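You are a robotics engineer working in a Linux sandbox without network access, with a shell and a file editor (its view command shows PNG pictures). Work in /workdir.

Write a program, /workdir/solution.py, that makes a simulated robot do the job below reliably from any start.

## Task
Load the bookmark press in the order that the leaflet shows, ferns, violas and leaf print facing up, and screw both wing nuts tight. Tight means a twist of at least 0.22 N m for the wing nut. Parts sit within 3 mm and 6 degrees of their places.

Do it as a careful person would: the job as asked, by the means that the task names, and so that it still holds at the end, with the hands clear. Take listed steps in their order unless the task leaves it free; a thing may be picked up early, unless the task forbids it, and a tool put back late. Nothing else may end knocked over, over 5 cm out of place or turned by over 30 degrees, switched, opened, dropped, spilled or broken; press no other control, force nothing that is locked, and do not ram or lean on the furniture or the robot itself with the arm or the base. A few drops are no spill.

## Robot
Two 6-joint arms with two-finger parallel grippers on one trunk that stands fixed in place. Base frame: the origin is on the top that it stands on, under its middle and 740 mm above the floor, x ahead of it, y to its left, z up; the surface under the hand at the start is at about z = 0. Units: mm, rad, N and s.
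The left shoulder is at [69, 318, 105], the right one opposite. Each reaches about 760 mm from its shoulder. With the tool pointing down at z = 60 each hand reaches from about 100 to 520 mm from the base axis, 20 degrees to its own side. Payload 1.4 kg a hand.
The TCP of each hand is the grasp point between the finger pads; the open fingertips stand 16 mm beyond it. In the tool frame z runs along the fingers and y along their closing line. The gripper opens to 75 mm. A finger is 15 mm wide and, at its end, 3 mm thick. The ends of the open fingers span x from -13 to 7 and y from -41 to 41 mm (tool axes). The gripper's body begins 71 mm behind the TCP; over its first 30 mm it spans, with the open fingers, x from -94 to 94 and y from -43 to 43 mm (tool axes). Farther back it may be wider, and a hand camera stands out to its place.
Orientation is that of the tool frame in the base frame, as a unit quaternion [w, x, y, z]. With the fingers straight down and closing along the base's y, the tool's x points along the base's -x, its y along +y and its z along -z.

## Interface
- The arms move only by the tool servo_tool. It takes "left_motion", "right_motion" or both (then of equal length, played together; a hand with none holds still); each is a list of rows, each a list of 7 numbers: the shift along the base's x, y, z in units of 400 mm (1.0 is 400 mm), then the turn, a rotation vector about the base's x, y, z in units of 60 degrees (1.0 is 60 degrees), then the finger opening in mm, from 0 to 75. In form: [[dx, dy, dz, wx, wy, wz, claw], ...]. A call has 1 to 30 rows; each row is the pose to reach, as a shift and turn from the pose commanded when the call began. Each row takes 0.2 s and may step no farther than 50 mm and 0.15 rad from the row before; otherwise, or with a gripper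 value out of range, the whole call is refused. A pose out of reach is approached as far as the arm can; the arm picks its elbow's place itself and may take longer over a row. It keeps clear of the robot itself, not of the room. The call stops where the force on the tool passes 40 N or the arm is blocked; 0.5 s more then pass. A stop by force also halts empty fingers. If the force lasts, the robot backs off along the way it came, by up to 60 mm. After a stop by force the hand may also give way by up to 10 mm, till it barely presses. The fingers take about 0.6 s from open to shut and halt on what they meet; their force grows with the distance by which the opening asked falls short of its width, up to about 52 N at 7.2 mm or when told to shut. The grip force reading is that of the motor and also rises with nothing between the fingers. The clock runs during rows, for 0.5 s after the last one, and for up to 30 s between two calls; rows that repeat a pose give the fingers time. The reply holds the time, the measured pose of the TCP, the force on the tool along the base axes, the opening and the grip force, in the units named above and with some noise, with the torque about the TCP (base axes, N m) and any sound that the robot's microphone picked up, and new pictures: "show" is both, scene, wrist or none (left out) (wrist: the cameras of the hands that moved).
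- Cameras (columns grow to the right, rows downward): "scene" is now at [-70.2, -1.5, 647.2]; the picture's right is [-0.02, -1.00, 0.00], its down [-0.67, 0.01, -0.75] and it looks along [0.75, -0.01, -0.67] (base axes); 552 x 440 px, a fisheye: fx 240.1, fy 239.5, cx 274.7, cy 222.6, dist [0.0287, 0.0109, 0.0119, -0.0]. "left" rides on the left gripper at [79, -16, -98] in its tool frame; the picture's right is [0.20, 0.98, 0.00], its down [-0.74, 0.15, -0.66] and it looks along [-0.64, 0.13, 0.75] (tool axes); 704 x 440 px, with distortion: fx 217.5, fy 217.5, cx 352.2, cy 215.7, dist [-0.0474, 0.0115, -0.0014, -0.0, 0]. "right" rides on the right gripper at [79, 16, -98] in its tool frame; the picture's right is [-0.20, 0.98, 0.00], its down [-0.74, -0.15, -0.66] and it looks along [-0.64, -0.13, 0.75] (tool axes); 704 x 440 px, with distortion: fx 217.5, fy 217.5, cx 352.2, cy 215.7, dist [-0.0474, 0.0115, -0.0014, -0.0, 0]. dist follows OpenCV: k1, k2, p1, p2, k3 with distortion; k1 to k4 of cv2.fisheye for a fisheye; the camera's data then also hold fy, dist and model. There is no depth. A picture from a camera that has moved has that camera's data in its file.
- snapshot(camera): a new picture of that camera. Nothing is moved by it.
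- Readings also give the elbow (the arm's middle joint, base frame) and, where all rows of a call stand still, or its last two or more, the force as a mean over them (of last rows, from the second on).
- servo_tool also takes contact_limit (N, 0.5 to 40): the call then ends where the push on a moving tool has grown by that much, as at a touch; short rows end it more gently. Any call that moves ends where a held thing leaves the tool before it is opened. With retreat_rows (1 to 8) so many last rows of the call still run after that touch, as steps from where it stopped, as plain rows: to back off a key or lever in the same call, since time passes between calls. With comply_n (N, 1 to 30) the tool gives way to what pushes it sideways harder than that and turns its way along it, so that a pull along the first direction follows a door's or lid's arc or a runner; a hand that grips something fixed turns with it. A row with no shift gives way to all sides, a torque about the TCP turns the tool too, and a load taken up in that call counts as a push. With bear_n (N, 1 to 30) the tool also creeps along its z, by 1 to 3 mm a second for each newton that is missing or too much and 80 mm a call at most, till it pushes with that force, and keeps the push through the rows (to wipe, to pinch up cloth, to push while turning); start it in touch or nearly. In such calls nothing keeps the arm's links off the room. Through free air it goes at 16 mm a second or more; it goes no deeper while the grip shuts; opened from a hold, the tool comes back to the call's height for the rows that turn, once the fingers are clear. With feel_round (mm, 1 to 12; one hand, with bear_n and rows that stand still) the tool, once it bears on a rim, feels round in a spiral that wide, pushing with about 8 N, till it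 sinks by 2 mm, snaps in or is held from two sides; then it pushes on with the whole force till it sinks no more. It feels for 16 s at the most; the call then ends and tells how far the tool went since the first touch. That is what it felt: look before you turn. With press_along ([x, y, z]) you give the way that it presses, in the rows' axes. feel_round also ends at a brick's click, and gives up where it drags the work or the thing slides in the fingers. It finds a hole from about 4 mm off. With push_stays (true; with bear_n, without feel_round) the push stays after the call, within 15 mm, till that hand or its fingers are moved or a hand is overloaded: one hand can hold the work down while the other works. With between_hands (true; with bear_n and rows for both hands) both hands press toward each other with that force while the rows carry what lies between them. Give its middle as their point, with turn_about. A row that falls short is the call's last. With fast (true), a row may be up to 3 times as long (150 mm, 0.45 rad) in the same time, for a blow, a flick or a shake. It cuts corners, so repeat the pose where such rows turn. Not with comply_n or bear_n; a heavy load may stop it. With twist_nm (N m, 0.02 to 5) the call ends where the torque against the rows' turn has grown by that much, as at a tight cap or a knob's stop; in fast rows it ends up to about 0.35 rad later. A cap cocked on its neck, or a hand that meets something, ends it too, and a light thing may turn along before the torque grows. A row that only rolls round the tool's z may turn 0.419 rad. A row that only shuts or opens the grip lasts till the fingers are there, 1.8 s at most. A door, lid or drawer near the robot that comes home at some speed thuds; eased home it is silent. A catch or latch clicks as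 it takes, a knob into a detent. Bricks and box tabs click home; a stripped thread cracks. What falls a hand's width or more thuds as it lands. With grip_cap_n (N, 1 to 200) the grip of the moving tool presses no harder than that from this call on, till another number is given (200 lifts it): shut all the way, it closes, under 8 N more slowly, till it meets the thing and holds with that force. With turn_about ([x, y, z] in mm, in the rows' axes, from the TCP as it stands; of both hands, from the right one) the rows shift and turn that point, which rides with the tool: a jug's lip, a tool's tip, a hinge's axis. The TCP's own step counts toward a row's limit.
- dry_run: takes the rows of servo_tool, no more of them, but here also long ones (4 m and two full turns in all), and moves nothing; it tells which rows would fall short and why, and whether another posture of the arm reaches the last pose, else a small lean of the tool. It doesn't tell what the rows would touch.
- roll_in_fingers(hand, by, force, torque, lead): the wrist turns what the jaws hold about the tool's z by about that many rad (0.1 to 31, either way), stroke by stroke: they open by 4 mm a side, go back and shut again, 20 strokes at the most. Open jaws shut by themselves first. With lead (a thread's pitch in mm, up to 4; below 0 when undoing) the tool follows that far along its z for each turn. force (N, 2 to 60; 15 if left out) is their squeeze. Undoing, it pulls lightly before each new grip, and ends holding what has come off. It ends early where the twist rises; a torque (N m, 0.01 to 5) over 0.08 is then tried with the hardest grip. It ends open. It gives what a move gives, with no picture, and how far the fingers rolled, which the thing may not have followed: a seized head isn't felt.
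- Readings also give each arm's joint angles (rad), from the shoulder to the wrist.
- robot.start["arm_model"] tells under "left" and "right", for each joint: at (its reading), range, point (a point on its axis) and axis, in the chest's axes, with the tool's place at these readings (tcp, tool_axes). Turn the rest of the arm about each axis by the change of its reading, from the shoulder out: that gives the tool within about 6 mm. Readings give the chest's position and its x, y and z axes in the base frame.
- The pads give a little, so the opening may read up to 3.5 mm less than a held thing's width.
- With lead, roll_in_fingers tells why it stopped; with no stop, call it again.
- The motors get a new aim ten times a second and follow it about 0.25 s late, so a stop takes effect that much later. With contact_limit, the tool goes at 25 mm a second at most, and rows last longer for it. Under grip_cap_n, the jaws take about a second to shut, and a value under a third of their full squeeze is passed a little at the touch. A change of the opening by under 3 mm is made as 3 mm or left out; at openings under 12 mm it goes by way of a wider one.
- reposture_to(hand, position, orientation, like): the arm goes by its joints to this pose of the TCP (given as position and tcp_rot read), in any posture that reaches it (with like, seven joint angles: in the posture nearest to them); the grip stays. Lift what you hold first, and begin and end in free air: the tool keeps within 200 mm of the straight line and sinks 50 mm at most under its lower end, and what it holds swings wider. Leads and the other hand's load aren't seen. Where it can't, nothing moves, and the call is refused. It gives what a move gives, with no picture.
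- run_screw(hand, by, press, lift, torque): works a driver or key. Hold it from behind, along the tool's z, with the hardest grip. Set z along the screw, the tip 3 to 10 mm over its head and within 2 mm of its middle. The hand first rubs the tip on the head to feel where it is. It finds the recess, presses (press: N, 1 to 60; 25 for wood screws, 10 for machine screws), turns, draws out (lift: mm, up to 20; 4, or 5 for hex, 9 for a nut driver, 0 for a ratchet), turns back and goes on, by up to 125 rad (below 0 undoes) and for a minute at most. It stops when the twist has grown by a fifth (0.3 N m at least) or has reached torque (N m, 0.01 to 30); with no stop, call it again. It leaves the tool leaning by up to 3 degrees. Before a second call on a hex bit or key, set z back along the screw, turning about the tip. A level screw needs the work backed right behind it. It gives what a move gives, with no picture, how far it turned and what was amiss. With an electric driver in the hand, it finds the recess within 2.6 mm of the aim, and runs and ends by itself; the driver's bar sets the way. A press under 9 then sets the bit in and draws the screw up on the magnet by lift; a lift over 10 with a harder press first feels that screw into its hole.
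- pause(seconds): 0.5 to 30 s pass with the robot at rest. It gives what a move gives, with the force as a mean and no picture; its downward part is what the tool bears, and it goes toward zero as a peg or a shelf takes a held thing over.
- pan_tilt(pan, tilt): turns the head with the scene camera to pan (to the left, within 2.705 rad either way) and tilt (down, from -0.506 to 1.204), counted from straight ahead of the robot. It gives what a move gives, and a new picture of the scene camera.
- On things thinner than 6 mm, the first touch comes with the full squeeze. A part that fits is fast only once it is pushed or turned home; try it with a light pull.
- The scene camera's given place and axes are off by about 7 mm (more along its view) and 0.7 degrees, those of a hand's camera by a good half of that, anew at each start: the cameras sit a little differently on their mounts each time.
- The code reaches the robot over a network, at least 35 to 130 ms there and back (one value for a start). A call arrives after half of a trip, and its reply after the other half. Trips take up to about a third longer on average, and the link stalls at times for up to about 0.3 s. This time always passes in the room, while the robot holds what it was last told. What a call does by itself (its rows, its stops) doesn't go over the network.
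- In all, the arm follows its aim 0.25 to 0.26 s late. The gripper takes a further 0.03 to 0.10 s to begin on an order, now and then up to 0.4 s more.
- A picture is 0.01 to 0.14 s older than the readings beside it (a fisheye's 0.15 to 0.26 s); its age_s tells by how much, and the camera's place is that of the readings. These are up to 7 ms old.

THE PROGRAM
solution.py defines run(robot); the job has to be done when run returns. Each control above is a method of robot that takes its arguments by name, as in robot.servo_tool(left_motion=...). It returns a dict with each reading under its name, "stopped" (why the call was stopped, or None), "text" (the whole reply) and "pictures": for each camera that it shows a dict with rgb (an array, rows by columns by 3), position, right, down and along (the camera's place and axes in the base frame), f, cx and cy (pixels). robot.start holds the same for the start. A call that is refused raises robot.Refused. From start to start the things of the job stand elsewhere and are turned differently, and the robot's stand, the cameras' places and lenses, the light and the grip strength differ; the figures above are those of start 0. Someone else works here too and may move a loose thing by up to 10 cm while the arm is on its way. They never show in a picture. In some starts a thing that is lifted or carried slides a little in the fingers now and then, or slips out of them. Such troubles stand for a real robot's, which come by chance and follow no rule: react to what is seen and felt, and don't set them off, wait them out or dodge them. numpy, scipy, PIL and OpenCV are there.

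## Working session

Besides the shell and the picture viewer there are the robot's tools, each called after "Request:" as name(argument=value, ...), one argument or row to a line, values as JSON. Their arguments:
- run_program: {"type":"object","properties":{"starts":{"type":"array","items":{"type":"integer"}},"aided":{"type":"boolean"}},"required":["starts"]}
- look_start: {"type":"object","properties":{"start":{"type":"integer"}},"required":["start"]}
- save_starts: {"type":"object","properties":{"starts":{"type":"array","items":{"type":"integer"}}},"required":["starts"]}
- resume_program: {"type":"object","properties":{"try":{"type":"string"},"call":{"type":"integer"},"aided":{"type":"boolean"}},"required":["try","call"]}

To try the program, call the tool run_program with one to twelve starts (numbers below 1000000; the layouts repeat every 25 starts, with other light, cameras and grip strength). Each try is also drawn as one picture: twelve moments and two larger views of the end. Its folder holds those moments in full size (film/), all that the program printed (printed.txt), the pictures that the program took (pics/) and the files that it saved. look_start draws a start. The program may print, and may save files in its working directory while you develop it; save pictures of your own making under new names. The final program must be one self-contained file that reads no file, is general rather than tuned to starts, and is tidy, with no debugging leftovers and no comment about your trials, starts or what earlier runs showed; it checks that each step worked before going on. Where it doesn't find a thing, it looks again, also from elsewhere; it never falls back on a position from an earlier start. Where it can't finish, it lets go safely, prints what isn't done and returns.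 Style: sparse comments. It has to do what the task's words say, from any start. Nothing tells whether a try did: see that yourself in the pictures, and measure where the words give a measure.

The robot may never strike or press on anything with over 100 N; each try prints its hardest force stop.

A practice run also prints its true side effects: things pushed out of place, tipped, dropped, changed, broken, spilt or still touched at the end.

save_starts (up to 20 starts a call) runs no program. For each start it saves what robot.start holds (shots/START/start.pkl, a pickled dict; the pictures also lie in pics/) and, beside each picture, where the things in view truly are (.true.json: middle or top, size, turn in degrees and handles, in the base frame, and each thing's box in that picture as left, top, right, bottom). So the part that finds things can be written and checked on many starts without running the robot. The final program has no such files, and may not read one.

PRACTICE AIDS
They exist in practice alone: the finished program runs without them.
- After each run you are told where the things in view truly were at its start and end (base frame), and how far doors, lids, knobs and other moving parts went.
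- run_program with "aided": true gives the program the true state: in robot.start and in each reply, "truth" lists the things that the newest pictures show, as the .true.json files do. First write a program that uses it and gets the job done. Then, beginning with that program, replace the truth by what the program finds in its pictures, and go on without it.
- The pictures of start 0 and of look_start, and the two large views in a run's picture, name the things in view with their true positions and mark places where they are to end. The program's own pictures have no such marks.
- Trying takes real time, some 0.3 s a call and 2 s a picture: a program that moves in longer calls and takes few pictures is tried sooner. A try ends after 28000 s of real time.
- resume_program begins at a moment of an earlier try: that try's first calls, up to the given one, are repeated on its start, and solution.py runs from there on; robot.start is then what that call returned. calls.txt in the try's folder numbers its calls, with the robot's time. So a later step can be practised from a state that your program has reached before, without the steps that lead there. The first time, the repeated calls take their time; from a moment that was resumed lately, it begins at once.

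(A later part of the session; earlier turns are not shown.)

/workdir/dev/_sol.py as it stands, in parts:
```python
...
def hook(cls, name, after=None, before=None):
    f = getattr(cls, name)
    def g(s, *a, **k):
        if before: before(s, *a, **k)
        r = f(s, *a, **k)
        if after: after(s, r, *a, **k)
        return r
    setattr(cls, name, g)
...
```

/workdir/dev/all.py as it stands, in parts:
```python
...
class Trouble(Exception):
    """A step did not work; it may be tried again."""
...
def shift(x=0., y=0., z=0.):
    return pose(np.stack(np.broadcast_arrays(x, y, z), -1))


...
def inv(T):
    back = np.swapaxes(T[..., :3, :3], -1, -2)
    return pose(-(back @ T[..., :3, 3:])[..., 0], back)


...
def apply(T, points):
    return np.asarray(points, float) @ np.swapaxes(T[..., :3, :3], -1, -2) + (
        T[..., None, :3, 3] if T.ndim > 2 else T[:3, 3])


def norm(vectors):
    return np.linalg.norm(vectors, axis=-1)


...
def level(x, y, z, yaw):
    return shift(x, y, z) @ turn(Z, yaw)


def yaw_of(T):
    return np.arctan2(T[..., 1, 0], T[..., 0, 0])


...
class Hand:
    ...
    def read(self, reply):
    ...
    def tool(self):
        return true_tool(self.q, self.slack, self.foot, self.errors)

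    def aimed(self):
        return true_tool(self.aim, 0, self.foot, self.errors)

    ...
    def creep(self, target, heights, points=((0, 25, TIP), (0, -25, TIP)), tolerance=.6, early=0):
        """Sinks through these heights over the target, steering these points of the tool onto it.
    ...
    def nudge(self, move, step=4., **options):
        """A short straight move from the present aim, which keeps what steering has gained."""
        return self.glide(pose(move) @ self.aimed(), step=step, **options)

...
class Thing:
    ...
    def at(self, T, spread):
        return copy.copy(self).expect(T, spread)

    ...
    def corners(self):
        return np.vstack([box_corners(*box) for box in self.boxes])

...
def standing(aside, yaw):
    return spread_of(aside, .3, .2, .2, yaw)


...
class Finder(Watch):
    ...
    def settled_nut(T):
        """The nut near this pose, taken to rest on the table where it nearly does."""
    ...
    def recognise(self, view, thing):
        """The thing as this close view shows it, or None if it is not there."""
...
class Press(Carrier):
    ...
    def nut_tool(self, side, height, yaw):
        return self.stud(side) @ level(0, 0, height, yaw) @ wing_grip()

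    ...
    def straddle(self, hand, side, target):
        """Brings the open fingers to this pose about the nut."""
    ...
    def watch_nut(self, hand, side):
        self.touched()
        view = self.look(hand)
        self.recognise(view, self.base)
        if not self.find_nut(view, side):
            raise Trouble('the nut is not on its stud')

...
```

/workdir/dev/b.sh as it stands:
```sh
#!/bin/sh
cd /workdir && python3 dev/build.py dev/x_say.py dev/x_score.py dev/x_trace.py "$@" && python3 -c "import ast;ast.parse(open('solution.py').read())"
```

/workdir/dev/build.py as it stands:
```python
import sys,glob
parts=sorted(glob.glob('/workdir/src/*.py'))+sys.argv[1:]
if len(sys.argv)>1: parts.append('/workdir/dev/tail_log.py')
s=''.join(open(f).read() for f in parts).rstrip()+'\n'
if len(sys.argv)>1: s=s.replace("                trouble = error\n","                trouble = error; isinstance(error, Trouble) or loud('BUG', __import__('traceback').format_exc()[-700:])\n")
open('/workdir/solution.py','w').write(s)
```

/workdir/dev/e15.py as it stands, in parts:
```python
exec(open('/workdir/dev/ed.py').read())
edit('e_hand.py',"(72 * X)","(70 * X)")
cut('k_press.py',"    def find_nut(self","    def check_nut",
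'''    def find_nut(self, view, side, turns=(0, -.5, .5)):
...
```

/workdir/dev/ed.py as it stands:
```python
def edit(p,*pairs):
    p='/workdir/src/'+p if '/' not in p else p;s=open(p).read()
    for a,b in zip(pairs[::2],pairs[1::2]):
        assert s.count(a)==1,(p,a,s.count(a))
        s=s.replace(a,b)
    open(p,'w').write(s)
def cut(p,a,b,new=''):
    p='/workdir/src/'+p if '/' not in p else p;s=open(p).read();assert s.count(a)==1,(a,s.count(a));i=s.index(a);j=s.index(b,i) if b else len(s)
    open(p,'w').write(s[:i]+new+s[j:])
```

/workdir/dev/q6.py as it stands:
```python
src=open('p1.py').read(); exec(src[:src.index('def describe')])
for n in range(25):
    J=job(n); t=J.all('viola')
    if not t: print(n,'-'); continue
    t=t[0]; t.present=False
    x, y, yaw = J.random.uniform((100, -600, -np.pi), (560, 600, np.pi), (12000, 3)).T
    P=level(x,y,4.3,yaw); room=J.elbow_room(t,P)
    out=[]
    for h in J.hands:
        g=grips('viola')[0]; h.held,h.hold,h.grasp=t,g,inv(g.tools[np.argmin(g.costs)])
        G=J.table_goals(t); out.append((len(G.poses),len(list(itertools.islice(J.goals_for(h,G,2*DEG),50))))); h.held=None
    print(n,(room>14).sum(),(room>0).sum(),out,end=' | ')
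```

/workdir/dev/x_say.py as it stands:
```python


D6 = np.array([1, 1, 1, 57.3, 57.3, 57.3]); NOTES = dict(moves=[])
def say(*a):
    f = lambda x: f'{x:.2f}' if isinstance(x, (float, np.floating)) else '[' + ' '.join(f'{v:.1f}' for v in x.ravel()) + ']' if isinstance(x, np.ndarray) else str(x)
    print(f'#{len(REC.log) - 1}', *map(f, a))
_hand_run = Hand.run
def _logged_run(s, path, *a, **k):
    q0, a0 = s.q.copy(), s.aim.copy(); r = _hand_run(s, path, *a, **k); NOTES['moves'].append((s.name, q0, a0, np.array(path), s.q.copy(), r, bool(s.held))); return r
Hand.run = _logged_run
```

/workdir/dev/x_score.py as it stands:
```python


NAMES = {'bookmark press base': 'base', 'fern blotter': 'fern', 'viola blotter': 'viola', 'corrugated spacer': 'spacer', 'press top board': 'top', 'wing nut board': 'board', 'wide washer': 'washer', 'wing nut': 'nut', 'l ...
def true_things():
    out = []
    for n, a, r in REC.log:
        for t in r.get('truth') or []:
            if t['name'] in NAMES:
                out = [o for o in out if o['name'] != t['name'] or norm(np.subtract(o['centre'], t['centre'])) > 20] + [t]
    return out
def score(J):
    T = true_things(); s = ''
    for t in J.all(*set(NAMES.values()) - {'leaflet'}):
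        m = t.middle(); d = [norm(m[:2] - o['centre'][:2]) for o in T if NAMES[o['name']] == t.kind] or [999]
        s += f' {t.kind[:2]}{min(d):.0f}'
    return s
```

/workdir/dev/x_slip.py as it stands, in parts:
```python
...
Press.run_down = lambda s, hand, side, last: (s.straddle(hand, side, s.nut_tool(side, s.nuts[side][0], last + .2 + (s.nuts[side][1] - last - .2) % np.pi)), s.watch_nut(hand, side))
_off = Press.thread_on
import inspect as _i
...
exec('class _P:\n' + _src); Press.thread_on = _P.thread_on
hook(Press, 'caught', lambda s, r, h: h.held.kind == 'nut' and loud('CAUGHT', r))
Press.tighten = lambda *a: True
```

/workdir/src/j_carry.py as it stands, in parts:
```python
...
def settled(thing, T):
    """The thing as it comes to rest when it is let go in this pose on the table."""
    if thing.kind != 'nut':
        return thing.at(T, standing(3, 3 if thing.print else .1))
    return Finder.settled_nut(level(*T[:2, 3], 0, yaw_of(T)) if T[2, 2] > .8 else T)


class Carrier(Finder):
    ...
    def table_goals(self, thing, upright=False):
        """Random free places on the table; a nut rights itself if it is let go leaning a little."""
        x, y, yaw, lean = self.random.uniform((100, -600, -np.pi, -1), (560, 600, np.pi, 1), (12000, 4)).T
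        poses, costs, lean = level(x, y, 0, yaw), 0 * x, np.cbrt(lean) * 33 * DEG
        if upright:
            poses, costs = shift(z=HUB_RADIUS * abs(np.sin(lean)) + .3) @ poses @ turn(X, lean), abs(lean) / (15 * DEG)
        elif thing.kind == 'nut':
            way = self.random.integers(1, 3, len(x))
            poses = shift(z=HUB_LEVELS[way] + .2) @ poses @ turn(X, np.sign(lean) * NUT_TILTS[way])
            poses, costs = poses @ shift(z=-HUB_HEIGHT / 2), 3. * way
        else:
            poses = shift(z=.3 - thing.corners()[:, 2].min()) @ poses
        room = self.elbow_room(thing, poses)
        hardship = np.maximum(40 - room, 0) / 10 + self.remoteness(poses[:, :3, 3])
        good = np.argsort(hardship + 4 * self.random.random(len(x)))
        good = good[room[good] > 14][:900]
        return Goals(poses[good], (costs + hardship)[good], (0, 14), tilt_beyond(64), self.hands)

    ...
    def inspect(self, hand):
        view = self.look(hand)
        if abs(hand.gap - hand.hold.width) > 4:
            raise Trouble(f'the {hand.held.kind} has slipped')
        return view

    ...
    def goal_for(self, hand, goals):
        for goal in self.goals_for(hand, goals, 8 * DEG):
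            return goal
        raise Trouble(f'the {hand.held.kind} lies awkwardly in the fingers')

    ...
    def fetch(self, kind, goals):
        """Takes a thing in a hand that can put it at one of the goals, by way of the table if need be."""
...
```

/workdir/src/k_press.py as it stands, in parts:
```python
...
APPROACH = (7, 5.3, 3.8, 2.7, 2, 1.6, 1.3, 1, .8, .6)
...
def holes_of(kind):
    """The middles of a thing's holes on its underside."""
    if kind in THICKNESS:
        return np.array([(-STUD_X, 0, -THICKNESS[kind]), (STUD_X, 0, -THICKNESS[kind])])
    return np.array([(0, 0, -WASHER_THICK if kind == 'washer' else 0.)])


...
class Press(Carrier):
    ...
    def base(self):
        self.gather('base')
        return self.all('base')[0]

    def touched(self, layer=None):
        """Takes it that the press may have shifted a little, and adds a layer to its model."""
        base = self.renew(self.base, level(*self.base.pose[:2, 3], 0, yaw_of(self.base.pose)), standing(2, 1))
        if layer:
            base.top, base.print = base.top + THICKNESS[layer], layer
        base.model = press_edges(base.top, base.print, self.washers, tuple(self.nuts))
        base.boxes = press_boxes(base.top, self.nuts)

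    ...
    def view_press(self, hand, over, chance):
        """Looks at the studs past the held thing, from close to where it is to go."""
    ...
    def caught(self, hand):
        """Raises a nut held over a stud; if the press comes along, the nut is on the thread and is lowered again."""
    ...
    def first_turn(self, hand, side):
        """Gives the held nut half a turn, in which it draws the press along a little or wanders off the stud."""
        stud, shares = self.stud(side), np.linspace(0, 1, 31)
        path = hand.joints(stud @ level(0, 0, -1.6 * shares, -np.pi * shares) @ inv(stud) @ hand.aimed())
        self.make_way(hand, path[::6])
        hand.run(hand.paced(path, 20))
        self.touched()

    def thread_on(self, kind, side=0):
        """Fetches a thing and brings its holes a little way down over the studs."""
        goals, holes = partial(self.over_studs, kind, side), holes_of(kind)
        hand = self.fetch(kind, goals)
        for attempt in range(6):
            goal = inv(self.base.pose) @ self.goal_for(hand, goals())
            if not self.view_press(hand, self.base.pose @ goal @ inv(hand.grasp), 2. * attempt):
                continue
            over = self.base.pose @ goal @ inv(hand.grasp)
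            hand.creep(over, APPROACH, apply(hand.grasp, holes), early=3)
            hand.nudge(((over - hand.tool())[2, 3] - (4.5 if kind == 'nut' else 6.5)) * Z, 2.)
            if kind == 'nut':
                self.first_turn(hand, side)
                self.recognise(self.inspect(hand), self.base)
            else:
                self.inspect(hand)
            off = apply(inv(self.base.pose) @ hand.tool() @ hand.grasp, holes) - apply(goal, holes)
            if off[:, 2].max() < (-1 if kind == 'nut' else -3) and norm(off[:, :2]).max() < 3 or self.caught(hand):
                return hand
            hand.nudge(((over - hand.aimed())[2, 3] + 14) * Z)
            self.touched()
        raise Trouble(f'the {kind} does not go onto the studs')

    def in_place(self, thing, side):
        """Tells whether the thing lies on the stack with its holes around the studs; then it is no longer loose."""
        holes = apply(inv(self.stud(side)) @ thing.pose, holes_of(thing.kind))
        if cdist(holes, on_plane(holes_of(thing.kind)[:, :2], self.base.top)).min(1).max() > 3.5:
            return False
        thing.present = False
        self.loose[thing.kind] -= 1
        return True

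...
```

```bash
cd /workdir && cat > /tmp/e.py <<'EOF'
exec(open('dev/ed.py').read())
edit('j_carry.py', '''            poses = shift(z=.3 - thing.corners()[:, 2].min()) @ poses
''', '''            costs = self.random.choice((0, 3, 6), len(x))
            poses = shift(z=.3 + costs - thing.corners()[:, 2].min()) @ poses
'''.replace('''costs = self.random.choice((0, 3, 6), len(x))
            poses = shift(z=.3 + costs - thing.corners()[:, 2].min()) @ poses''', '''gaps = self.random.choice((.3, 3.3, 6), len(x))
            poses, costs = shift(z=gaps - thing.corners()[:, 2].min()) @ poses, gaps / 2'''),
'''    if thing.kind != 'nut':
        return thing.at(T, standing(3, 3 if thing.print else .1))
    return Finder.settled_nut(level(*T[:2, 3], 0, yaw_of(T)) if T[2, 2] > .8 else T)
''', '''    flat = level(*T[:2, 3], -thing.corners()[:, 2].min(), yaw_of(T))
    if thing.kind != 'nut':
        return thing.at(flat, standing(3, 3 if thing.print else .1))
    return Finder.settled_nut(flat if T[2, 2] > .8 else T)
''')
cut('k_press.py', '    def thread_on(self', '    def in_place(', '''    def slip_over(self, hand, side, goal):
        """Lowers the held thing past this pose on the tops of the studs; tells whether its holes have gone on."""
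        nut, holes = hand.held.kind == 'nut', holes_of(hand.held.kind)
        over = self.base.pose @ goal @ inv(hand.grasp)
        hand.creep(over, APPROACH, apply(hand.grasp, holes), early=3)
        for push in ((hand.tool() - over)[2, 3] + (4.5 if nut else 6.5), 3):
            hand.nudge(-push * Z, 2.)
            if nut:
                self.first_turn(hand, side)
                self.recognise(self.inspect(hand), self.base)
            else:
                self.inspect(hand)
            off = apply(inv(self.base.pose) @ hand.tool() @ hand.grasp, holes) - apply(goal, holes)
            depth = -off[:, 2].max() * (norm(off[:, :2]).max() < 3)
            if depth > (1 if nut else 3) or self.caught(hand):
                return True
            if depth <= 1:
                break
        hand.nudge(((over - hand.aimed())[2, 3] + 14) * Z)
        self.touched()
        return False

    def thread_on(self, kind, side=0):
        """Fetches a thing and brings its holes a little way down over the studs."""
        goals = partial(self.over_studs, kind, side)
        hand = self.fetch(kind, goals)
        for attempt in range(6):
            goal = inv(self.base.pose) @ self.goal_for(hand, goals())
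            if (self.view_press(hand, self.base.pose @ goal @ inv(hand.grasp), 2. * attempt)
                    and self.slip_over(hand, side, goal)):
                return hand
        raise Trouble(f'the {kind} does not go onto the studs')

''')
s=open('dev/x_slip.py').read()
a=s.index('_off = Press.thread_on'); b=s.index("hook(Press, 'caught'")
open('dev/x_slip.py','w').write(s[:a]+s[b:])
EOF
python3 /tmp/e.py && cd dev && python3 q6.py
```

```text
0 453 1235 [(484, 50), (440, 50)] | 1 150 514 [(138, 31), (152, 49)] | 2 72 407 [(71, 22), (81, 20)] | 3 115 534 [(149, 7), (122, 37)] | 4 36 231 [(45, 12), (38, 10)] | 5 19 203 [(20, 6), (23, 7)] | 6 167 521 [(146, 40), (157, 18)] | 7 83 377 [(75, 22), (63, 2)] | 8 58 355 [(64, 3), (65, 23)] | 9 21 135 [(18, 1), (22, 6)] | 10 475 878 [(458, 50), (438, 50)] | 11 660 1817 [(660, 50), (607, 50)] | 12 60 452 [(55, 5), (59, 15)] | 13 268 644 [(308, 50), (263, 50)] | 14 204 667 [(196, 50), (199, 25)] | 15 516 1045 [(542, 50), (458, 50)] | 16 364 1164 [(346, 50), (309, 38)] | 17 493 1051 [(563, 50), (475, 50)] | 18 622 1710 [(605, 50), (619, 23)] | 19 215 710 [(243, 29), (203, 50)] | 20 213 693 [(225, 11), (185, 50)] | 21 245 587 [(261, 50), (251, 50)] | 22 84 343 [(74, 25), (80, 39)] | 23 671 1199 [(707, 50), (626, 50)] | 24 118 323 [(121, 2), (100, 44)] | 
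```

```bash
cd /workdir && cat > dev/x_aside.py <<'EOF'


_so = Press.slip_over
_DONE = []
def _aside(s, hand, side, goal):
    if hand.held.kind not in _DONE:
        _DONE.append(hand.held.kind); raise Trouble('test aside ' + hand.held.kind)
    if len(REC.log) > 1900: raise SystemExit
    return _so(s, hand, side, goal)
Press.slip_over = _aside
Press.run_down = lambda s, hand, side, last: (s.straddle(hand, side, s.nut_tool(side, s.nuts[side][0], last + .2 + (s.nuts[side][1] - last - .2) % np.pi)), s.watch_nut(hand, side))
Press.tighten = lambda *a: True
EOF
dev/b.sh dev/x_aside.py
```

```text
(no output)
```

Request:
run_program(
  starts=[159,157,174,155],
  aided=true,
)

```text
start 159: the program ran to its end; ended at 874 s after 567 calls; force stops 0; side effects: none; picture: runs/057_start159/film.png
truly, at the start (base frame, mm): bookmark press base middle [171.0, 113.0, 29.0], turned 180.0 degrees; fern blotter middle [307.0, 387.0, 18.0], turned -14.0 degrees; corrugated spacer middle [276.0, -51.0, 18.0], turned -12.0 degrees; viola blotter middle [288.0, 309.0, 18.0], turned -14.0 degrees; corrugated spacer middle [327.0, 465.0, 18.0], turned -14.0 degrees; press top board middle [360.0, -214.0, 6.0], turned 174.0 degrees; wide washer middle [350.0, 162.0, 19.0], turned -73.0 degrees; wide washer middle [363.0, 120.0, 19.0], turned -73.0 degrees; wing nut middle [334.0, 56.0, 8.0], turned 169.0 degrees; wing nut middle [230.0, 49.0, 9.0], turned -31.0 degrees; blotter rest middle [307.0, 387.0, 8.0], turned -104.0 degrees; wing nut board middle [357.0, 141.0, 10.0], turned -73.0 degrees; press board rest middle [268.0, -90.0, 8.0], turned -102.0 degrees; leaflet middle [569.0, 82.0, 133.0], turned -100.0 degrees; yard pilea middle [677.0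, -495.0, 98.0], turned -162.0 degrees
truly, at the end (base frame, mm): bookmark press base middle [208.0, 123.0, 29.0], turned 171.0 degrees; fern blotter middle [208.0, 123.0, 20.0], turned -9.0 degrees; corrugated spacer middle [209.0, 122.0, 24.0], turned -9.0 degrees; viola blotter middle [208.0, 123.0, 28.0], turned -9.0 degrees; corrugated spacer middle [208.0, 122.0, 32.0], turned 171.0 degrees; press top board middle [209.0, 123.0, 40.0], turned -9.0 degrees; wide washer middle [290.0, 110.0, 47.0], turned -108.0 degrees; wide washer middle [127.0, 136.0, 47.0], turned 165.0 degrees; wing nut middle [127.0, 136.0, 65.0], turned -70.0 degrees; wing nut middle [289.0, 110.0, 65.0], turned -48.0 degrees; press board rest middle [268.0, -90.0, 8.0], turned -102.0 degrees; wing nut board middle [357.0, 141.0, 10.0], turned -73.0 degrees; blotter rest middle [307.0, 387.0, 8.0], turned -104.0 degrees; leaflet middle [569.0, 82.0, 133.0], turned -100.0 degrees
#60 moved press [36.4 10.5 0.1 0.1 -0.1 -9.2]
#72 TROUBLE test aside fern _aside/thread_on/lay/attempt/run
#120 TROUBLE test aside spacer _aside/thread_on/lay/attempt/run
#167 TROUBLE test aside viola _aside/thread_on/lay/attempt/run
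#288 TROUBLE test aside top _aside/thread_on/lay/attempt/run
#339 TROUBLE test aside washer _aside/thread_on/lay/attempt/run
#362 TROUBLE the left arm was stopped: stopped in row 6 (left hand): the held thing left the tool; the commanded pose is now the measured one run/_logged_run/drive/travel/view_press
#366 search washer
#447 search nut
#465 TROUBLE test aside nut _aside/thread_on/start_nut/screw/attempt
#476 search nut
#533 search nut
The press is loaded and both wing nuts are tight.
cpu 122 MB 653

start 157: the program ran to its end; ended at 918 s after 599 calls; force stops 0; side effects: none; picture: runs/057_start157/film.png
truly, at the start (base frame, mm): bookmark press base middle [281.0, 272.0, 29.0], turned -44.0 degrees; fern blotter middle [530.0, 446.0, 18.0], turned -25.0 degrees; corrugated spacer middle [255.0, 103.0, 18.0], turned -46.0 degrees; viola blotter middle [496.0, 374.0, 18.0], turned -25.0 degrees; corrugated spacer middle [564.0, 519.0, 18.0], turned -25.0 degrees; press top board middle [178.0, -59.0, 6.0], turned 139.0 degrees; wide washer middle [415.0, 182.0, 19.0], turned -143.0 degrees; wide washer middle [380.0, 155.0, 19.0], turned -143.0 degrees; wing nut middle [478.0, 168.0, 9.0], turned -85.0 degrees; wing nut middle [231.0, 228.0, 9.0], turned 85.0 degrees; wing nut board middle [398.0, 168.0, 10.0], turned -143.0 degrees; blotter rest middle [530.0, 446.0, 8.0], turned -115.0 degrees; press board rest middle [226.0, 75.0, 8.0], turned -136.0 degrees; leaflet middle [587.0, 45.0, 133.0], turned -131.0 degrees; yard pilea middle [199.0, -475.0, 98.0], turned 153.0 degrees
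truly, at the end (base frame, mm): bookmark press base middle [287.0, 274.0, 29.0], turned -49.0 degrees; fern blotter middle [286.0, 274.0, 20.0], turned -48.0 degrees; corrugated spacer middle [286.0, 274.0, 24.0], turned -48.0 degrees; viola blotter middle [286.0, 274.0, 28.0], turned 132.0 degrees; corrugated spacer middle [286.0, 275.0, 32.0], turned -48.0 degrees; press top board middle [287.0, 274.0, 40.0], turned -49.0 degrees; wide washer middle [341.0, 212.0, 47.0], turned -56.0 degrees; wide washer middle [232.0, 336.0, 47.0], turned -87.0 degrees; wing nut middle [233.0, 336.0, 65.0], turned 3.0 degrees; wing nut middle [342.0, 213.0, 65.0], turned -25.0 degrees; wing nut board middle [398.0, 168.0, 10.0], turned -143.0 degrees; press board rest middle [226.0, 75.0, 8.0], turned -136.0 degrees; yard pilea middle [199.0, -475.0, 98.0], turned 153.0 degrees; leaflet middle [587.0, 45.0, 133.0], turned -131.0 degrees; blotter rest middle [530.0, 446.0, 8.0], turned -115.0 degrees
#45 search spacer
#96 moved press [-3.1 -7.0 -0.1 -0.0 0.0 -4.4]
#108 TROUBLE test aside fern _aside/thread_on/lay/attempt/run
#156 TROUBLE test aside spacer _aside/thread_on/lay/attempt/run
#202 TROUBLE test aside viola _aside/thread_on/lay/attempt/run
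#346 TROUBLE test aside top _aside/thread_on/lay/attempt/run
#395 TROUBLE test aside washer _aside/thread_on/lay/attempt/run
#476 search nut
#495 TROUBLE test aside nut _aside/thread_on/start_nut/screw/attempt
#506 search nut
#562 search nut
The press is loaded and both wing nuts are tight.
cpu 124 MB 666

start 174: the program ran to its end; ended at 843 s after 556 calls; force stops 0; side effects: none; picture: runs/057_start174/film.png
truly, at the start (base frame, mm): bookmark press base middle [342.0, 211.0, 29.0], turned -131.0 degrees; fern blotter middle [588.0, 350.0, 18.0], turned -69.0 degrees; corrugated spacer middle [279.0, 50.0, 18.0], turned -52.0 degrees; viola blotter middle [513.0, 322.0, 18.0], turned -69.0 degrees; corrugated spacer middle [663.0, 379.0, 18.0], turned -69.0 degrees; press top board middle [278.0, 285.0, 6.0], turned -138.0 degrees; wide washer middle [415.0, 182.0, 19.0], turned -135.0 degrees; wide washer middle [384.0, 151.0, 19.0], turned -135.0 degrees; wing nut middle [459.0, 138.0, 9.0], turned 78.0 degrees; wing nut middle [425.0, 63.0, 9.0], turned -162.0 degrees; wing nut board middle [400.0, 166.0, 10.0], turned -135.0 degrees; yard pilea middle [199.0, -475.0, 98.0], turned 153.0 degrees; blotter rest middle [588.0, 350.0, 8.0], turned -159.0 degrees; press board rest middle [248.0, 25.0, 8.0], turned -142.0 degrees; leaflet middle [563.0, -29.0, 133.0], turned -142.0 degrees
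truly, at the end (base frame, mm): bookmark press base middle [345.0, 209.0, 29.0], turned -130.0 degrees; fern blotter middle [346.0, 209.0, 20.0], turned -130.0 degrees; corrugated spacer middle [346.0, 209.0, 24.0], turned 50.0 degrees; viola blotter middle [346.0, 209.0, 28.0], turned 50.0 degrees; corrugated spacer middle [345.0, 209.0, 32.0], turned -130.0 degrees; press top board middle [345.0, 209.0, 40.0], turned -130.0 degrees; wide washer middle [293.0, 146.0, 47.0], turned 175.0 degrees; wide washer middle [398.0, 272.0, 47.0], turned -56.0 degrees; wing nut middle [292.0, 146.0, 65.0], turned 140.0 degrees; wing nut middle [398.0, 272.0, 65.0], turned -12.0 degrees; wing nut board middle [399.0, 166.0, 10.0], turned -135.0 degrees; press board rest middle [248.0, 25.0, 8.0], turned -142.0 degrees; yard pilea middle [199.0, -475.0, 98.0], turned 153.0 degrees; leaflet middle [563.0, -29.0, 133.0], turned -142.0 degrees; blotter rest middle [588.0, 350.0, 8.0], turned -159.0 degrees
#48 search spacer
#87 TROUBLE test aside fern _aside/thread_on/lay/attempt/run
#125 TROUBLE the left arm was stopped: stopped in row 8 (left hand): the held thing left the tool; the commanded pose is now the measured one run/_logged_run/glide/nudge/drop_on
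#129 search fern
#146 TROUBLE test aside spacer _aside/thread_on/lay/attempt/run
#196 TROUBLE test aside viola _aside/thread_on/lay/attempt/run
#246 drag spacer True
#284 TROUBLE test aside top _aside/thread_on/lay/attempt/run
#337 TROUBLE test aside washer _aside/thread_on/lay/attempt/run
#421 search nut
#440 TROUBLE test aside nut _aside/thread_on/start_nut/screw/attempt
#452 search nut
#516 search nut
The press is loaded and both wing nuts are tight.
cpu 114 MB 617

start 155: the program ran to its end; ended at 845 s after 560 calls; force stops 0; side effects: none; picture: runs/057_start155/film.png
truly, at the start (base frame, mm): bookmark press base middle [163.0, 111.0, 29.0], turned 110.0 degrees; fern blotter middle [230.0, 375.0, 18.0], turned 5.0 degrees; corrugated spacer middle [202.0, -85.0, 18.0], turned 6.0 degrees; viola blotter middle [237.0, 296.0, 18.0], turned 5.0 degrees; corrugated spacer middle [224.0, 455.0, 18.0], turned 5.0 degrees; press top board middle [149.0, -160.0, 21.0], turned -17.0 degrees; wide washer middle [354.0, 55.0, 19.0], turned -91.0 degrees; wide washer middle [354.0, 11.0, 19.0], turned -91.0 degrees; wing nut middle [416.0, 197.0, 9.0], turned -12.0 degrees; wing nut middle [419.0, 27.0, 9.0], turned 106.0 degrees; blotter rest middle [230.0, 375.0, 8.0], turned -85.0 degrees; leaflet middle [603.0, 170.0, 133.0], turned -74.0 degrees; press board rest middle [206.0, -124.0, 8.0], turned -84.0 degrees; wing nut board middle [354.0, 33.0, 10.0], turned -91.0 degrees; yard pilea middle [677.0, -495.0, 98.0], turned -162.0 degrees
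truly, at the end (base frame, mm): bookmark press base middle [161.0, 111.0, 29.0], turned 110.0 degrees; viola blotter middle [162.0, 111.0, 28.0], turned 110.0 degrees; corrugated spacer middle [161.0, 112.0, 24.0], turned -70.0 degrees; press top board middle [161.0, 111.0, 40.0], turned -70.0 degrees; wide washer middle [133.0, 188.0, 47.0], turned -32.0 degrees; wide washer middle [189.0, 34.0, 47.0], turned -154.0 degrees; wing nut middle [133.0, 188.0, 65.0], turned -28.0 degrees; wing nut middle [189.0, 34.0, 65.0], turned -57.0 degrees; wing nut board middle [354.0, 34.0, 10.0], turned -91.0 degrees; press board rest middle [206.0, -124.0, 8.0], turned -84.0 degrees; blotter rest middle [230.0, 375.0, 8.0], turned -85.0 degrees; yard pilea middle [677.0, -495.0, 98.0], turned -162.0 degrees; leaflet middle [603.0, 170.0, 133.0], turned -74.0 degrees
#69 moved press [-25.6 -34.2 -0.0 0.1 0.2 -22.1]
#82 TROUBLE test aside fern _aside/thread_on/lay/attempt/run
#133 TROUBLE test aside spacer _aside/thread_on/lay/attempt/run
#147 search spacer
#193 TROUBLE test aside viola _aside/thread_on/lay/attempt/run
#271 TROUBLE test aside top _aside/thread_on/lay/attempt/run
#272 TROUBLE there is no place for the top lay_aside/recover/attempt/run/run
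#328 TROUBLE test aside washer _aside/thread_on/lay/attempt/run
#409 search nut
#428 TROUBLE test aside nut _aside/thread_on/start_nut/screw/attempt
#440 search nut
#497 search nut
#558 moved press [-0.3 1.7 0.0 -0.0 0.0 -0.2]
The press is loaded and both wing nuts are tight.
cpu 112 MB 648
```

```bash
cd /workdir && dev/b.sh dev/x_slip.py
```

```text
(no output)
```

Request:
run_program(
  starts=[151,160,164,168,172],
  aided=true,
)

```text
start 151: the program ran to its end; ended at 137 s after 61 calls; force stops 0; side effects: none; picture: runs/058_start151/film.png
truly, at the start (base frame, mm): bookmark press base middle [277.0, 88.0, 29.0], turned -87.0 degrees; fern blotter middle [329.0, 334.0, 18.0], turned 7.0 degrees; corrugated spacer middle [353.0, -92.0, 18.0], turned -18.0 degrees; viola blotter middle [340.0, 255.0, 18.0], turned 7.0 degrees; corrugated spacer middle [319.0, 413.0, 18.0], turned 7.0 degrees; press top board middle [394.0, -236.0, 9.0], turned -134.0 degrees; wide washer middle [380.0, 101.0, 19.0], turned -89.0 degrees; wide washer middle [381.0, 57.0, 19.0], turned -89.0 degrees; wing nut middle [205.0, 136.0, 9.0], turned -60.0 degrees; wing nut middle [199.0, -1.0, 9.0], turned -70.0 degrees; blotter rest middle [329.0, 334.0, 8.0], turned -83.0 degrees; press board rest middle [341.0, -130.0, 8.0], turned -108.0 degrees; wing nut board middle [381.0, 79.0, 10.0], turned -89.0 degrees; leaflet middle [624.0, 72.0, 133.0], turned -94.0 degrees; yard pilea middle [677.0, -495.0, 98.0], turned -162.0 degrees
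truly, at the end (base frame, mm): bookmark press base middle [277.0, 88.0, 29.0], turned -87.0 degrees; fern blotter middle [329.0, 334.0, 18.0], turned 7.0 degrees; corrugated spacer middle [353.0, -92.0, 18.0], turned -18.0 degrees; viola blotter middle [340.0, 255.0, 18.0], turned 7.0 degrees; corrugated spacer middle [319.0, 413.0, 18.0], turned 7.0 degrees; press top board middle [394.0, -236.0, 9.0], turned -134.0 degrees; wide washer middle [380.0, 101.0, 19.0], turned -89.0 degrees; wide washer middle [381.0, 57.0, 19.0], turned -89.0 degrees; wing nut middle [205.0, 136.0, 9.0], turned -60.0 degrees; wing nut middle [199.0, -1.0, 9.0], turned -70.0 degrees; press board rest middle [341.0, -130.0, 8.0], turned -108.0 degrees; blotter rest middle [329.0, 334.0, 8.0], turned -83.0 degrees; wing nut board middle [381.0, 79.0, 10.0], turned -89.0 degrees; leaflet middle [624.0, 72.0, 133.0], turned -94.0 degrees; yard pilea middle [677.0, -495.0, 98.0], turned -162.0 degrees
Stopped because no arm can look there. Not done: find the parts, bring the press within reach, lay on the fern, lay on the spacer, lay on the viola, lay on the spacer, lay on the top, put on a washer, put on a washer, screw a wing nut tight, screw a wing nut tight, put the press back.
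cpu 38 MB 344

start 160: the program ran to its end; ended at 630 s after 389 calls; force stops 0; side effects: none; picture: runs/058_start160/film.png
truly, at the start (base frame, mm): bookmark press base middle [295.0, -263.0, 29.0], turned -90.0 degrees; fern blotter middle [352.0, -21.0, 18.0], turned -3.0 degrees; corrugated spacer middle [194.0, -470.0, 18.0], turned 23.0 degrees; viola blotter middle [348.0, -101.0, 18.0], turned -3.0 degrees; corrugated spacer middle [356.0, 59.0, 18.0], turned -3.0 degrees; press top board middle [318.0, -542.0, 16.0], turned 38.0 degrees; wide washer middle [397.0, -321.0, 19.0], turned -91.0 degrees; wide washer middle [397.0, -365.0, 19.0], turned -91.0 degrees; wing nut middle [414.0, -245.0, 15.0], turned -114.0 degrees; wing nut board middle [397.0, -343.0, 10.0], turned -91.0 degrees; leaflet middle [635.0, -288.0, 133.0], turned -88.0 degrees; yard pothos middle [687.0, 305.0, 87.0], turned -95.0 degrees; blotter rest middle [352.0, -21.0, 8.0], turned -93.0 degrees; press board rest middle [210.0, -507.0, 8.0], turned -67.0 degrees
truly, at the end (base frame, mm): bookmark press base middle [295.0, -263.0, 29.0], turned -91.0 degrees; fern blotter middle [295.0, -263.0, 20.0], turned 89.0 degrees; corrugated spacer middle [295.0, -263.0, 24.0], turned 89.0 degrees; viola blotter middle [296.0, -263.0, 28.0], turned 89.0 degrees; corrugated spacer middle [296.0, -264.0, 32.0], turned -90.0 degrees; press top board middle [296.0, -264.0, 40.0], turned -91.0 degrees; wide washer middle [297.0, -181.0, 47.0], turned -128.0 degrees; wide washer middle [294.0, -346.0, 47.0], turned -129.0 degrees; wing nut middle [296.0, -181.0, 65.0], turned 20.0 degrees; wing nut middle [295.0, -345.0, 65.0], turned -17.0 degrees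; wing nut board middle [398.0, -343.0, 10.0], turned -91.0 degrees; press board rest middle [209.0, -507.0, 8.0], turned -67.0 degrees; yard pothos middle [687.0, 305.0, 87.0], turned -95.0 degrees; blotter rest middle [352.0, -21.0, 8.0], turned -93.0 degrees; leaflet middle [635.0, -288.0, 133.0], turned -88.0 degrees
#46 search board
#50 search top
#261 TROUBLE the right arm was stopped: stopped in row 5 (right hand): the held thing left the tool; the commanded pose is now the measured one run/_logged_run/_slipping/glide/pick_up
#265 search nut
#297 search nut
#355 search nut
The press is loaded and both wing nuts are tight.
cpu 96 MB 566

start 164: the program ran to its end; ended at 653 s after 407 calls; force stops 0; side effects: none; picture: runs/058_start164/film.png
truly, at the start (base frame, mm): bookmark press base middle [247.0, -283.0, 29.0], turned -60.0 degrees; fern blotter middle [241.0, -18.0, 18.0], turned 40.0 degrees; corrugated spacer middle [251.0, -550.0, 18.0], turned 23.0 degrees; viola blotter middle [292.0, -79.0, 18.0], turned 40.0 degrees; corrugated spacer middle [190.0, 44.0, 18.0], turned 40.0 degrees; press top board middle [366.0, -618.0, 19.0], turned 40.0 degrees; wide washer middle [365.0, -278.0, 19.0], turned -90.0 degrees; wide washer middle [365.0, -322.0, 19.0], turned -90.0 degrees; wing nut middle [423.0, -322.0, 9.0], turned 130.0 degrees; wing nut middle [438.0, -244.0, 9.0], turned 59.0 degrees; wing nut board middle [365.0, -300.0, 10.0], turned -90.0 degrees; leaflet middle [614.0, -175.0, 133.0], turned -77.0 degrees; yard pothos middle [687.0, 305.0, 87.0], turned -95.0 degrees; press board rest middle [267.0, -587.0, 8.0], turned -67.0 degrees; blotter rest middle [241.0, -18.0, 8.0], turned -50.0 degrees
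truly, at the end (base frame, mm): bookmark press base middle [258.0, -280.0, 29.0], turned -69.0 degrees; fern blotter middle [258.0, -279.0, 20.0], turned -69.0 degrees; corrugated spacer middle [258.0, -280.0, 24.0], turned -69.0 degrees; viola blotter middle [259.0, -280.0, 28.0], turned -69.0 degrees; corrugated spacer middle [259.0, -281.0, 32.0], turned -69.0 degrees; press top board middle [258.0, -279.0, 40.0], turned -69.0 degrees; wide washer middle [288.0, -357.0, 47.0], turned -122.0 degrees; wide washer middle [228.0, -204.0, 47.0], turned -17.0 degrees; wing nut middle [228.0, -204.0, 65.0], turned 160.0 degrees; wing nut middle [288.0, -357.0, 65.0], turned -26.0 degrees; wing nut board middle [365.0, -300.0, 10.0], turned -90.0 degrees; press board rest middle [267.0, -587.0, 8.0], turned -67.0 degrees; blotter rest middle [241.0, -18.0, 8.0], turned -50.0 degrees; yard pothos middle [687.0, 305.0, 87.0], turned -95.0 degrees; leaflet middle [614.0, -175.0, 133.0], turned -77.0 degrees
#39 search spacer
#86 moved press [-9.5 -13.8 -0.2 0.1 0.1 -10.6]
#172 DROP spacer [180.0 49.2 23.6] [329.5 -53.0 23.6]
#174 TROUBLE test drop _slipping/glide/pick_up/fetch/thread_on
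#232 DROP top [253.1 -276.8 67.4] [-0.1 -0.7 67.2]
#234 TROUBLE test drop _slipping/glide/nudge/slip_over/thread_on
#238 search top
#308 search nut
#333 DROP nut [221.9 -199.4 56.0] [82.2 -0.8 56.3]
#335 TROUBLE test drop _slipping/first_turn/slip_over/thread_on/start_nut
#339 CAUGHT True
#371 search nut
The press is loaded and both wing nuts are tight.
cpu 89 MB 599

start 168: the program ran to its end; ended at 749 s after 445 calls; force stops 0; side effects: none; picture: runs/058_start168/film.png
truly, at the start (base frame, mm): bookmark press base middle [265.0, 332.0, 29.0], turned -72.0 degrees; fern blotter middle [617.0, 387.0, 18.0], turned -40.0 degrees; corrugated spacer middle [281.0, 138.0, 18.0], turned -52.0 degrees; viola blotter middle [565.0, 325.0, 18.0], turned -40.0 degrees; corrugated spacer middle [668.0, 448.0, 18.0], turned -40.0 degrees; press top board middle [214.0, -30.0, 6.0], turned 132.0 degrees; wide washer middle [458.0, 239.0, 19.0], turned -122.0 degrees; wide washer middle [434.0, 202.0, 19.0], turned -122.0 degrees; wing nut middle [379.0, 409.0, 9.0], turned -121.0 degrees; wing nut middle [563.0, 208.0, 9.0], turned 176.0 degrees; yard pilea middle [235.0, -440.0, 98.0], turned 153.0 degrees; leaflet middle [581.0, -26.0, 133.0], turned -145.0 degrees; press board rest middle [249.0, 113.0, 8.0], turned -142.0 degrees
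truly, at the end (base frame, mm): bookmark press base middle [264.0, 332.0, 29.0], turned -72.0 degrees; fern blotter middle [264.0, 331.0, 20.0], turned -72.0 degrees; corrugated spacer middle [264.0, 331.0, 24.0], turned -72.0 degrees; viola blotter middle [264.0, 331.0, 28.0], turned 108.0 degrees; corrugated spacer middle [264.0, 331.0, 32.0], turned -72.0 degrees; press top board middle [264.0, 331.0, 40.0], turned -72.0 degrees; wide washer middle [289.0, 253.0, 47.0], turned -135.0 degrees; wing nut middle [239.0, 410.0, 65.0], turned -158.0 degrees; wing nut middle [289.0, 253.0, 66.0], turned -22.0 degrees; yard pilea middle [235.0, -440.0, 98.0], turned 153.0 degrees; press board rest middle [249.0, 113.0, 8.0], turned -142.0 degrees; wing nut board middle [446.0, 221.0, 10.0], turned -122.0 degrees; blotter rest middle [617.0, 387.0, 8.0], turned -130.0 degrees; leaflet middle [581.0, -26.0, 133.0], turned -145.0 degrees
#39 search spacer
#160 drag spacer True
#196 DROP top [231.7 272.6 109.5] [-45.4 43.8 109.5]
#198 TROUBLE test drop _slipping/drive/travel/view_press/thread_on
#202 search top
#303 search nut
#343 TROUBLE the fingers missed the nut pick_up/fetch/thread_on/start_nut/screw
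#346 search nut
#373 drag nut True
#373 search nut
#405 search nut
#429 DROP nut [283.3 248.7 56.0] [-82.4 -0.2 56.1]
#431 TROUBLE test drop _slipping/glide/nudge/slip_over/thread_on
#435 CAUGHT True
The press is loaded and both wing nuts are tight.
cpu 100 MB 599

start 172: the program ran to its end; ended at 546 s after 247 calls; force stops 0; side effects: none; picture: runs/058_start172/film.png
truly, at the start (base frame, mm): bookmark press base middle [170.0, -30.0, 29.0], turned 176.0 degrees; fern blotter middle [304.0, 294.0, 18.0], turned -20.0 degrees; corrugated spacer middle [304.0, -173.0, 18.0], turned 6.0 degrees; viola blotter middle [277.0, 218.0, 18.0], turned -20.0 degrees; corrugated spacer middle [332.0, 369.0, 18.0], turned -20.0 degrees; press top board middle [375.0, -294.0, 20.0], turned -58.0 degrees; wide washer middle [344.0, -29.0, 19.0], turned -95.0 degrees; wing nut middle [399.0, 88.0, 8.0], turned -1.0 degrees; wing nut middle [445.0, 7.0, 9.0], turned 131.0 degrees; blotter rest middle [304.0, 294.0, 8.0], turned -110.0 degrees; press board rest middle [309.0, -212.0, 8.0], turned -84.0 degrees; wing nut board middle [346.0, -7.0, 10.0], turned -95.0 degrees; leaflet middle [598.0, -34.0, 133.0], turned -91.0 degrees; yard pothos middle [687.0, 605.0, 87.0], turned -95.0 degrees; yard pilea middle [677.0, -595.0, 98.0], turned -162.0 degrees
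truly, at the end (base frame, mm): bookmark press base middle [209.0, -47.0, 29.0], turned -142.0 degrees; fern blotter middle [244.0, -89.0, 7.0], turned -141.0 degrees; corrugated spacer middle [304.0, -173.0, 18.0], turned 6.0 degrees; viola blotter middle [277.0, 218.0, 18.0], turned -20.0 degrees; corrugated spacer middle [332.0, 369.0, 18.0], turned -20.0 degrees; press top board middle [375.0, -294.0, 20.0], turned -58.0 degrees; wide washer middle [348.0, 15.0, 19.0], turned -95.0 degrees; wide washer middle [344.0, -29.0, 19.0], turned -95.0 degrees; wing nut middle [399.0, 88.0, 8.0], turned -1.0 degrees; wing nut middle [445.0, 7.0, 9.0], turned 131.0 degrees; wing nut board middle [346.0, -7.0, 10.0], turned -95.0 degrees; press board rest middle [309.0, -212.0, 8.0], turned -84.0 degrees; leaflet middle [598.0, -34.0, 133.0], turned -91.0 degrees; blotter rest middle [304.0, 294.0, 8.0], turned -110.0 degrees
#67 search board
#151 search spacer
#194 moved press [-40.5 14.0 0.1 0.1 0.1 42.5]
#208 DROP fern [258.0 -87.4 72.4] [-1.5 55.2 72.5]
#210 TROUBLE test drop _slipping/glide/creep/slip_over/thread_on
#214 search fern
#221 drag fern False
#221 TROUBLE the fern cannot be taken fetch/thread_on/lay/attempt/run
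#221 search fern
#225 drag fern False
#225 TROUBLE the fern cannot be taken fetch/thread_on/lay/attempt/run
#225 search fern
#229 drag fern False
#229 TROUBLE the fern cannot be taken fetch/thread_on/lay/attempt/run
#229 search fern
#233 drag fern False
#233 TROUBLE the fern cannot be taken fetch/thread_on/lay/attempt/run
#233 search fern
#237 drag fern False
#237 TROUBLE the fern cannot be taken fetch/thread_on/lay/attempt/run
#237 search fern
#241 drag fern False
#241 TROUBLE the fern cannot be taken fetch/thread_on/lay/attempt/run
#241 search fern
#245 drag fern False
#245 TROUBLE the fern cannot be taken fetch/thread_on/lay/attempt/run
Stopped because the fern cannot be taken. Not done: lay on the fern, lay on the spacer, lay on the viola, lay on the spacer, lay on the top, put on a washer, put on a washer, screw a wing nut tight, screw a wing nut tight, put the press back.
cpu 134 MB 688
```

```bash
cd /workdir && cut -c1-220 runs/058_start151/trace.txt | uniq -c | head -50; echo; cut -c1-200 runs/058_start172/trace.txt | uniq -c | head -50
```

```text
      1 #18 explored 5  bo14 fe14 vi14 sp14 ba14 to10 sp522
      1 #36 tour left True [-1.4 0.7 0.1 -0.4 -3.2 3.0] [11.5 -2.6 -0.9]
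      1 #36   see board True 0.82/1.00/1.5  
      1 #36   see fern True 0.55/1.00/-1.0 renewed 0.90/1.00/1.0 
      1 #36   see viola True 0.94/1.00/0.5  
      1 #36   see spacer True 0.86/0.91/1.4  
      1 #36   see base True 0.51/0.77/-1.0 renewed 0.51/0.79/1.3 
      1 #38   see base True 0.44/0.71/-1.0 renewed 0.66/0.62/1.3 
      1 #38   see top True 0.43/1.00/1.7  
      1 #57 tour right True [-0.3 0.2 -0.6 -2.2 -0.1 -3.7] [-2.5 1.6 -0.4]
      1 #59   see top True 0.79/1.00/1.3  
      1 #59 TROUBLE no arm can look there view_of/take_stock/attempt/run/run
      1 #59   see board True 0.82/1.00/1.2  
      1 #59   see viola True 0.94/1.00/0.5  
      1 #59   see spacer True 0.81/1.00/1.5  
      1 #59   see top False 0.43/1.00/25.2  
      1 #59 TROUBLE no arm can look there view_of/take_stock/attempt/run/run
      1 #59   see board True 0.82/1.00/1.2  
      1 #59   see viola True 0.94/1.00/0.5  
      1 #59   see spacer True 0.81/1.00/1.5  
      1 #59   see top False 0.43/1.00/25.2  
      1 #59 TROUBLE no arm can look there view_of/take_stock/attempt/run/run
      1 #59   see board True 0.82/1.00/1.2  
      1 #59   see viola True 0.94/1.00/0.5  
      1 #59   see spacer True 0.81/1.00/1.5  
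      1 #59   see top False 0.43/1.00/25.2  
      1 #59 TROUBLE no arm can look there view_of/take_stock/attempt/run/run
      1 #59   see board True 0.82/1.00/1.2  
      1 #59   see viola True 0.94/1.00/0.5  
      1 #59   see spacer True 0.81/1.00/1.5  
      1 #59   see top False 0.43/1.00/25.2  
      1 #59 TROUBLE no arm can look there view_of/take_stock/attempt/run/run
      1 #59   see board True 0.82/1.00/1.2  
      1 #59   see viola True 0.94/1.00/0.5  
      1 #59   see spacer True 0.81/1.00/1.5  
      1 #59   see top False 0.43/1.00/25.2  
      1 #59 TROUBLE no arm can look there view_of/take_stock/attempt/run/run
      1 #59   see board True 0.82/1.00/1.2  
      1 #59   see viola True 0.94/1.00/0.5  
      1 #59   see spacer True 0.81/1.00/1.5  
      1 #59   see top False 0.43/1.00/25.2  
      1 #59 TROUBLE no arm can look there view_of/take_stock/attempt/run/run
      1 #59   see board True 0.82/1.00/1.2  
      1 #59   see viola True 0.94/1.00/0.5  
      1 #59   see spacer True 0.81/1.00/1.5  
      1 #59   see top False 0.43/1.00/25.2  
      1 #59 TROUBLE no arm can look there view_of/take_stock/attempt/run/run

      1 #25 explored 6  vi9 sp12 fe8 ba10 bo13 to23
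      1 #42 tour left True [0.9 0.1 0.5 3.0 0.6 -0.3] [19.7 -1.1 -1.9]
      1 #42   see viola True 0.79/1.00/1.4  
      1 #42   see spacer True 0.72/0.96/1.3  
      1 #42   see fern True 0.80/1.00/1.7  
      1 #42   see base True 0.54/1.00/1.8  
      1 #44   see base True 0.56/0.75/1.3  
      1 #44   see board True 0.44/1.00/2.7  
      1 #46   see board True 0.41/1.00/3.3  
      1 #65 tour right True [0.9 0.0 -0.1 -3.1 1.9 4.9] [-2.3 -1.5 -0.1]
      1 #67   see top True 0.83/0.94/1.4  
      1 #67 search board
      1 #151 found board [358.3 -6.4 9.7]
      1 #151 search spacer
      1 #157 found spacer [342.7 368.8 18.9]
      1 #157 search nut
      1 #165 found nut [457.0 7.1 8.9]
      1 #165 search nut
      1 #171 found nut [411.4 90.9 9.0]
      1 #171 stock 60  vi12 sp14 fe12 ba13 to14 bo14 sp12 nu12 nu13 wa13 wa13
      1 #171 nut [0.4 57.3 1.7] [454.3 5.7 8.8] 6
      1 #171 nut [4.2 57.1 0.6] [411.5 95.4 9.0] 3
      1 #171 pick base 49.60 right 7.71 [183.0 -28.4 22.4] 0.13 -> [222.8 -44.3 0.3] 0.00
      1 #175   see base True 0.69/0.97/1.7  
      1 #180   creep 0.84 0.36
      1 #183   held 0.71 [-0.4 -1.1 -0.3 -0.3 0.1 0.1] 49.80 [0.7 0.0 -1.0]
      1 #183 picked True 49.80
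      1 #186   held 0.70 [-0.0 0.1 -0.1 0.7 -0.1 0.0] 49.80 [-1.0 -0.2 -1.7]
      1 #190   creep 0.53 -0.36
      1 #194   see base True 0.71/0.99/0.8  
      1 #194 set down base [-0.0 0.0 57.3] [-0.4 -0.8 -0.3]
      1 #194 moved press [-40.5 14.0 0.1 0.1 0.1 42.5]
      1 #194 pick fern 49.60 left 3.32 [316.2 295.4 18.7] 0.39 -> [222.3 -45.1 62.0] 0.05
      1 #196   see fern True 0.86/1.00/1.7  
      1 #201   creep 0.99 0.10
      1 #204   held 0.65 [-0.2 -0.8 0.1 0.5 -0.1 -0.5] 49.80 [-0.1 0.8 -0.5]
      1 #204 picked True 49.80
      1 #207   held 0.68 [-0.1 -0.1 0.0 1.1 -0.1 0.0] 49.80 [-1.4 0.9 -0.4]
      1 #207   see base True 0.62/0.61/1.5  
      1 #208 DROP fern [258.0 -87.4 72.4] [-1.5 55.2 72.5]
      1 #210 TROUBLE test drop _slipping/glide/creep/slip_over/thread_on
      1 #214 search fern
      1 #221 found fern [257.7 -87.2 6.7]
      1 #221 drag fern False
      1 #221 TROUBLE the fern cannot be taken fetch/thread_on/lay/attempt/run
      1 #221 search fern
      1 #225 found fern [257.9 -87.1 6.6]
      1 #225 drag fern False
      1 #225 TROUBLE the fern cannot be taken fetch/thread_on/lay/attempt/run
      1 #225 search fern
```

```bash
cd /workdir/dev && cat v2.py; python3 v2.py 058_start172 44 46 149 151
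```

```text
"run calls...: wrist pictures near these calls"
from lib import *
log,notes=load(sys.argv[1]);ims=[]
for c in map(int,sys.argv[2:]):
    c=min((v[0] for v in notes['views']),key=lambda k:abs(k-c));im=picture(log,c)['rgb'][...,::-1]
    im=cv2.resize((im*(240/np.percentile(im,99))).clip(0,255).astype(np.uint8)[:,60:-60],(438,330));cv2.putText(im,str(c),(5,20),0,.7,(0,0,255),2);ims.append(im)
    print(c,*[f"{t['name'][:5]}{[round(x) for x in t['centre']]}/{t['tilt']}" for t in log[c][2]['truth'] if any(k in t['name'] for k in ('base','blotter','spacer','top')) and 'rest' not in t['name']])
sheet(ims,3)
44 bookm[170, -30, 29]/0 fern [304, 294, 18]/0 corru[304, -173, 18]/0 viola[277, 218, 18]/0 corru[332, 369, 18]/0 press[375, -294, 20]/8
46 bookm[170, -30, 29]/0 fern [304, 294, 18]/0 corru[304, -173, 18]/0 viola[277, 218, 18]/0 corru[332, 369, 18]/0 press[375, -294, 20]/8
149 bookm[170, -30, 29]/0 fern [304, 294, 18]/0 corru[304, -173, 18]/0 viola[277, 218, 18]/0 corru[332, 369, 18]/0 press[375, -294, 20]/8
151 bookm[170, -30, 29]/0 fern [304, 294, 18]/0 corru[304, -173, 18]/0 viola[277, 218, 18]/0 corru[332, 369, 18]/0 press[375, -294, 20]/8
```

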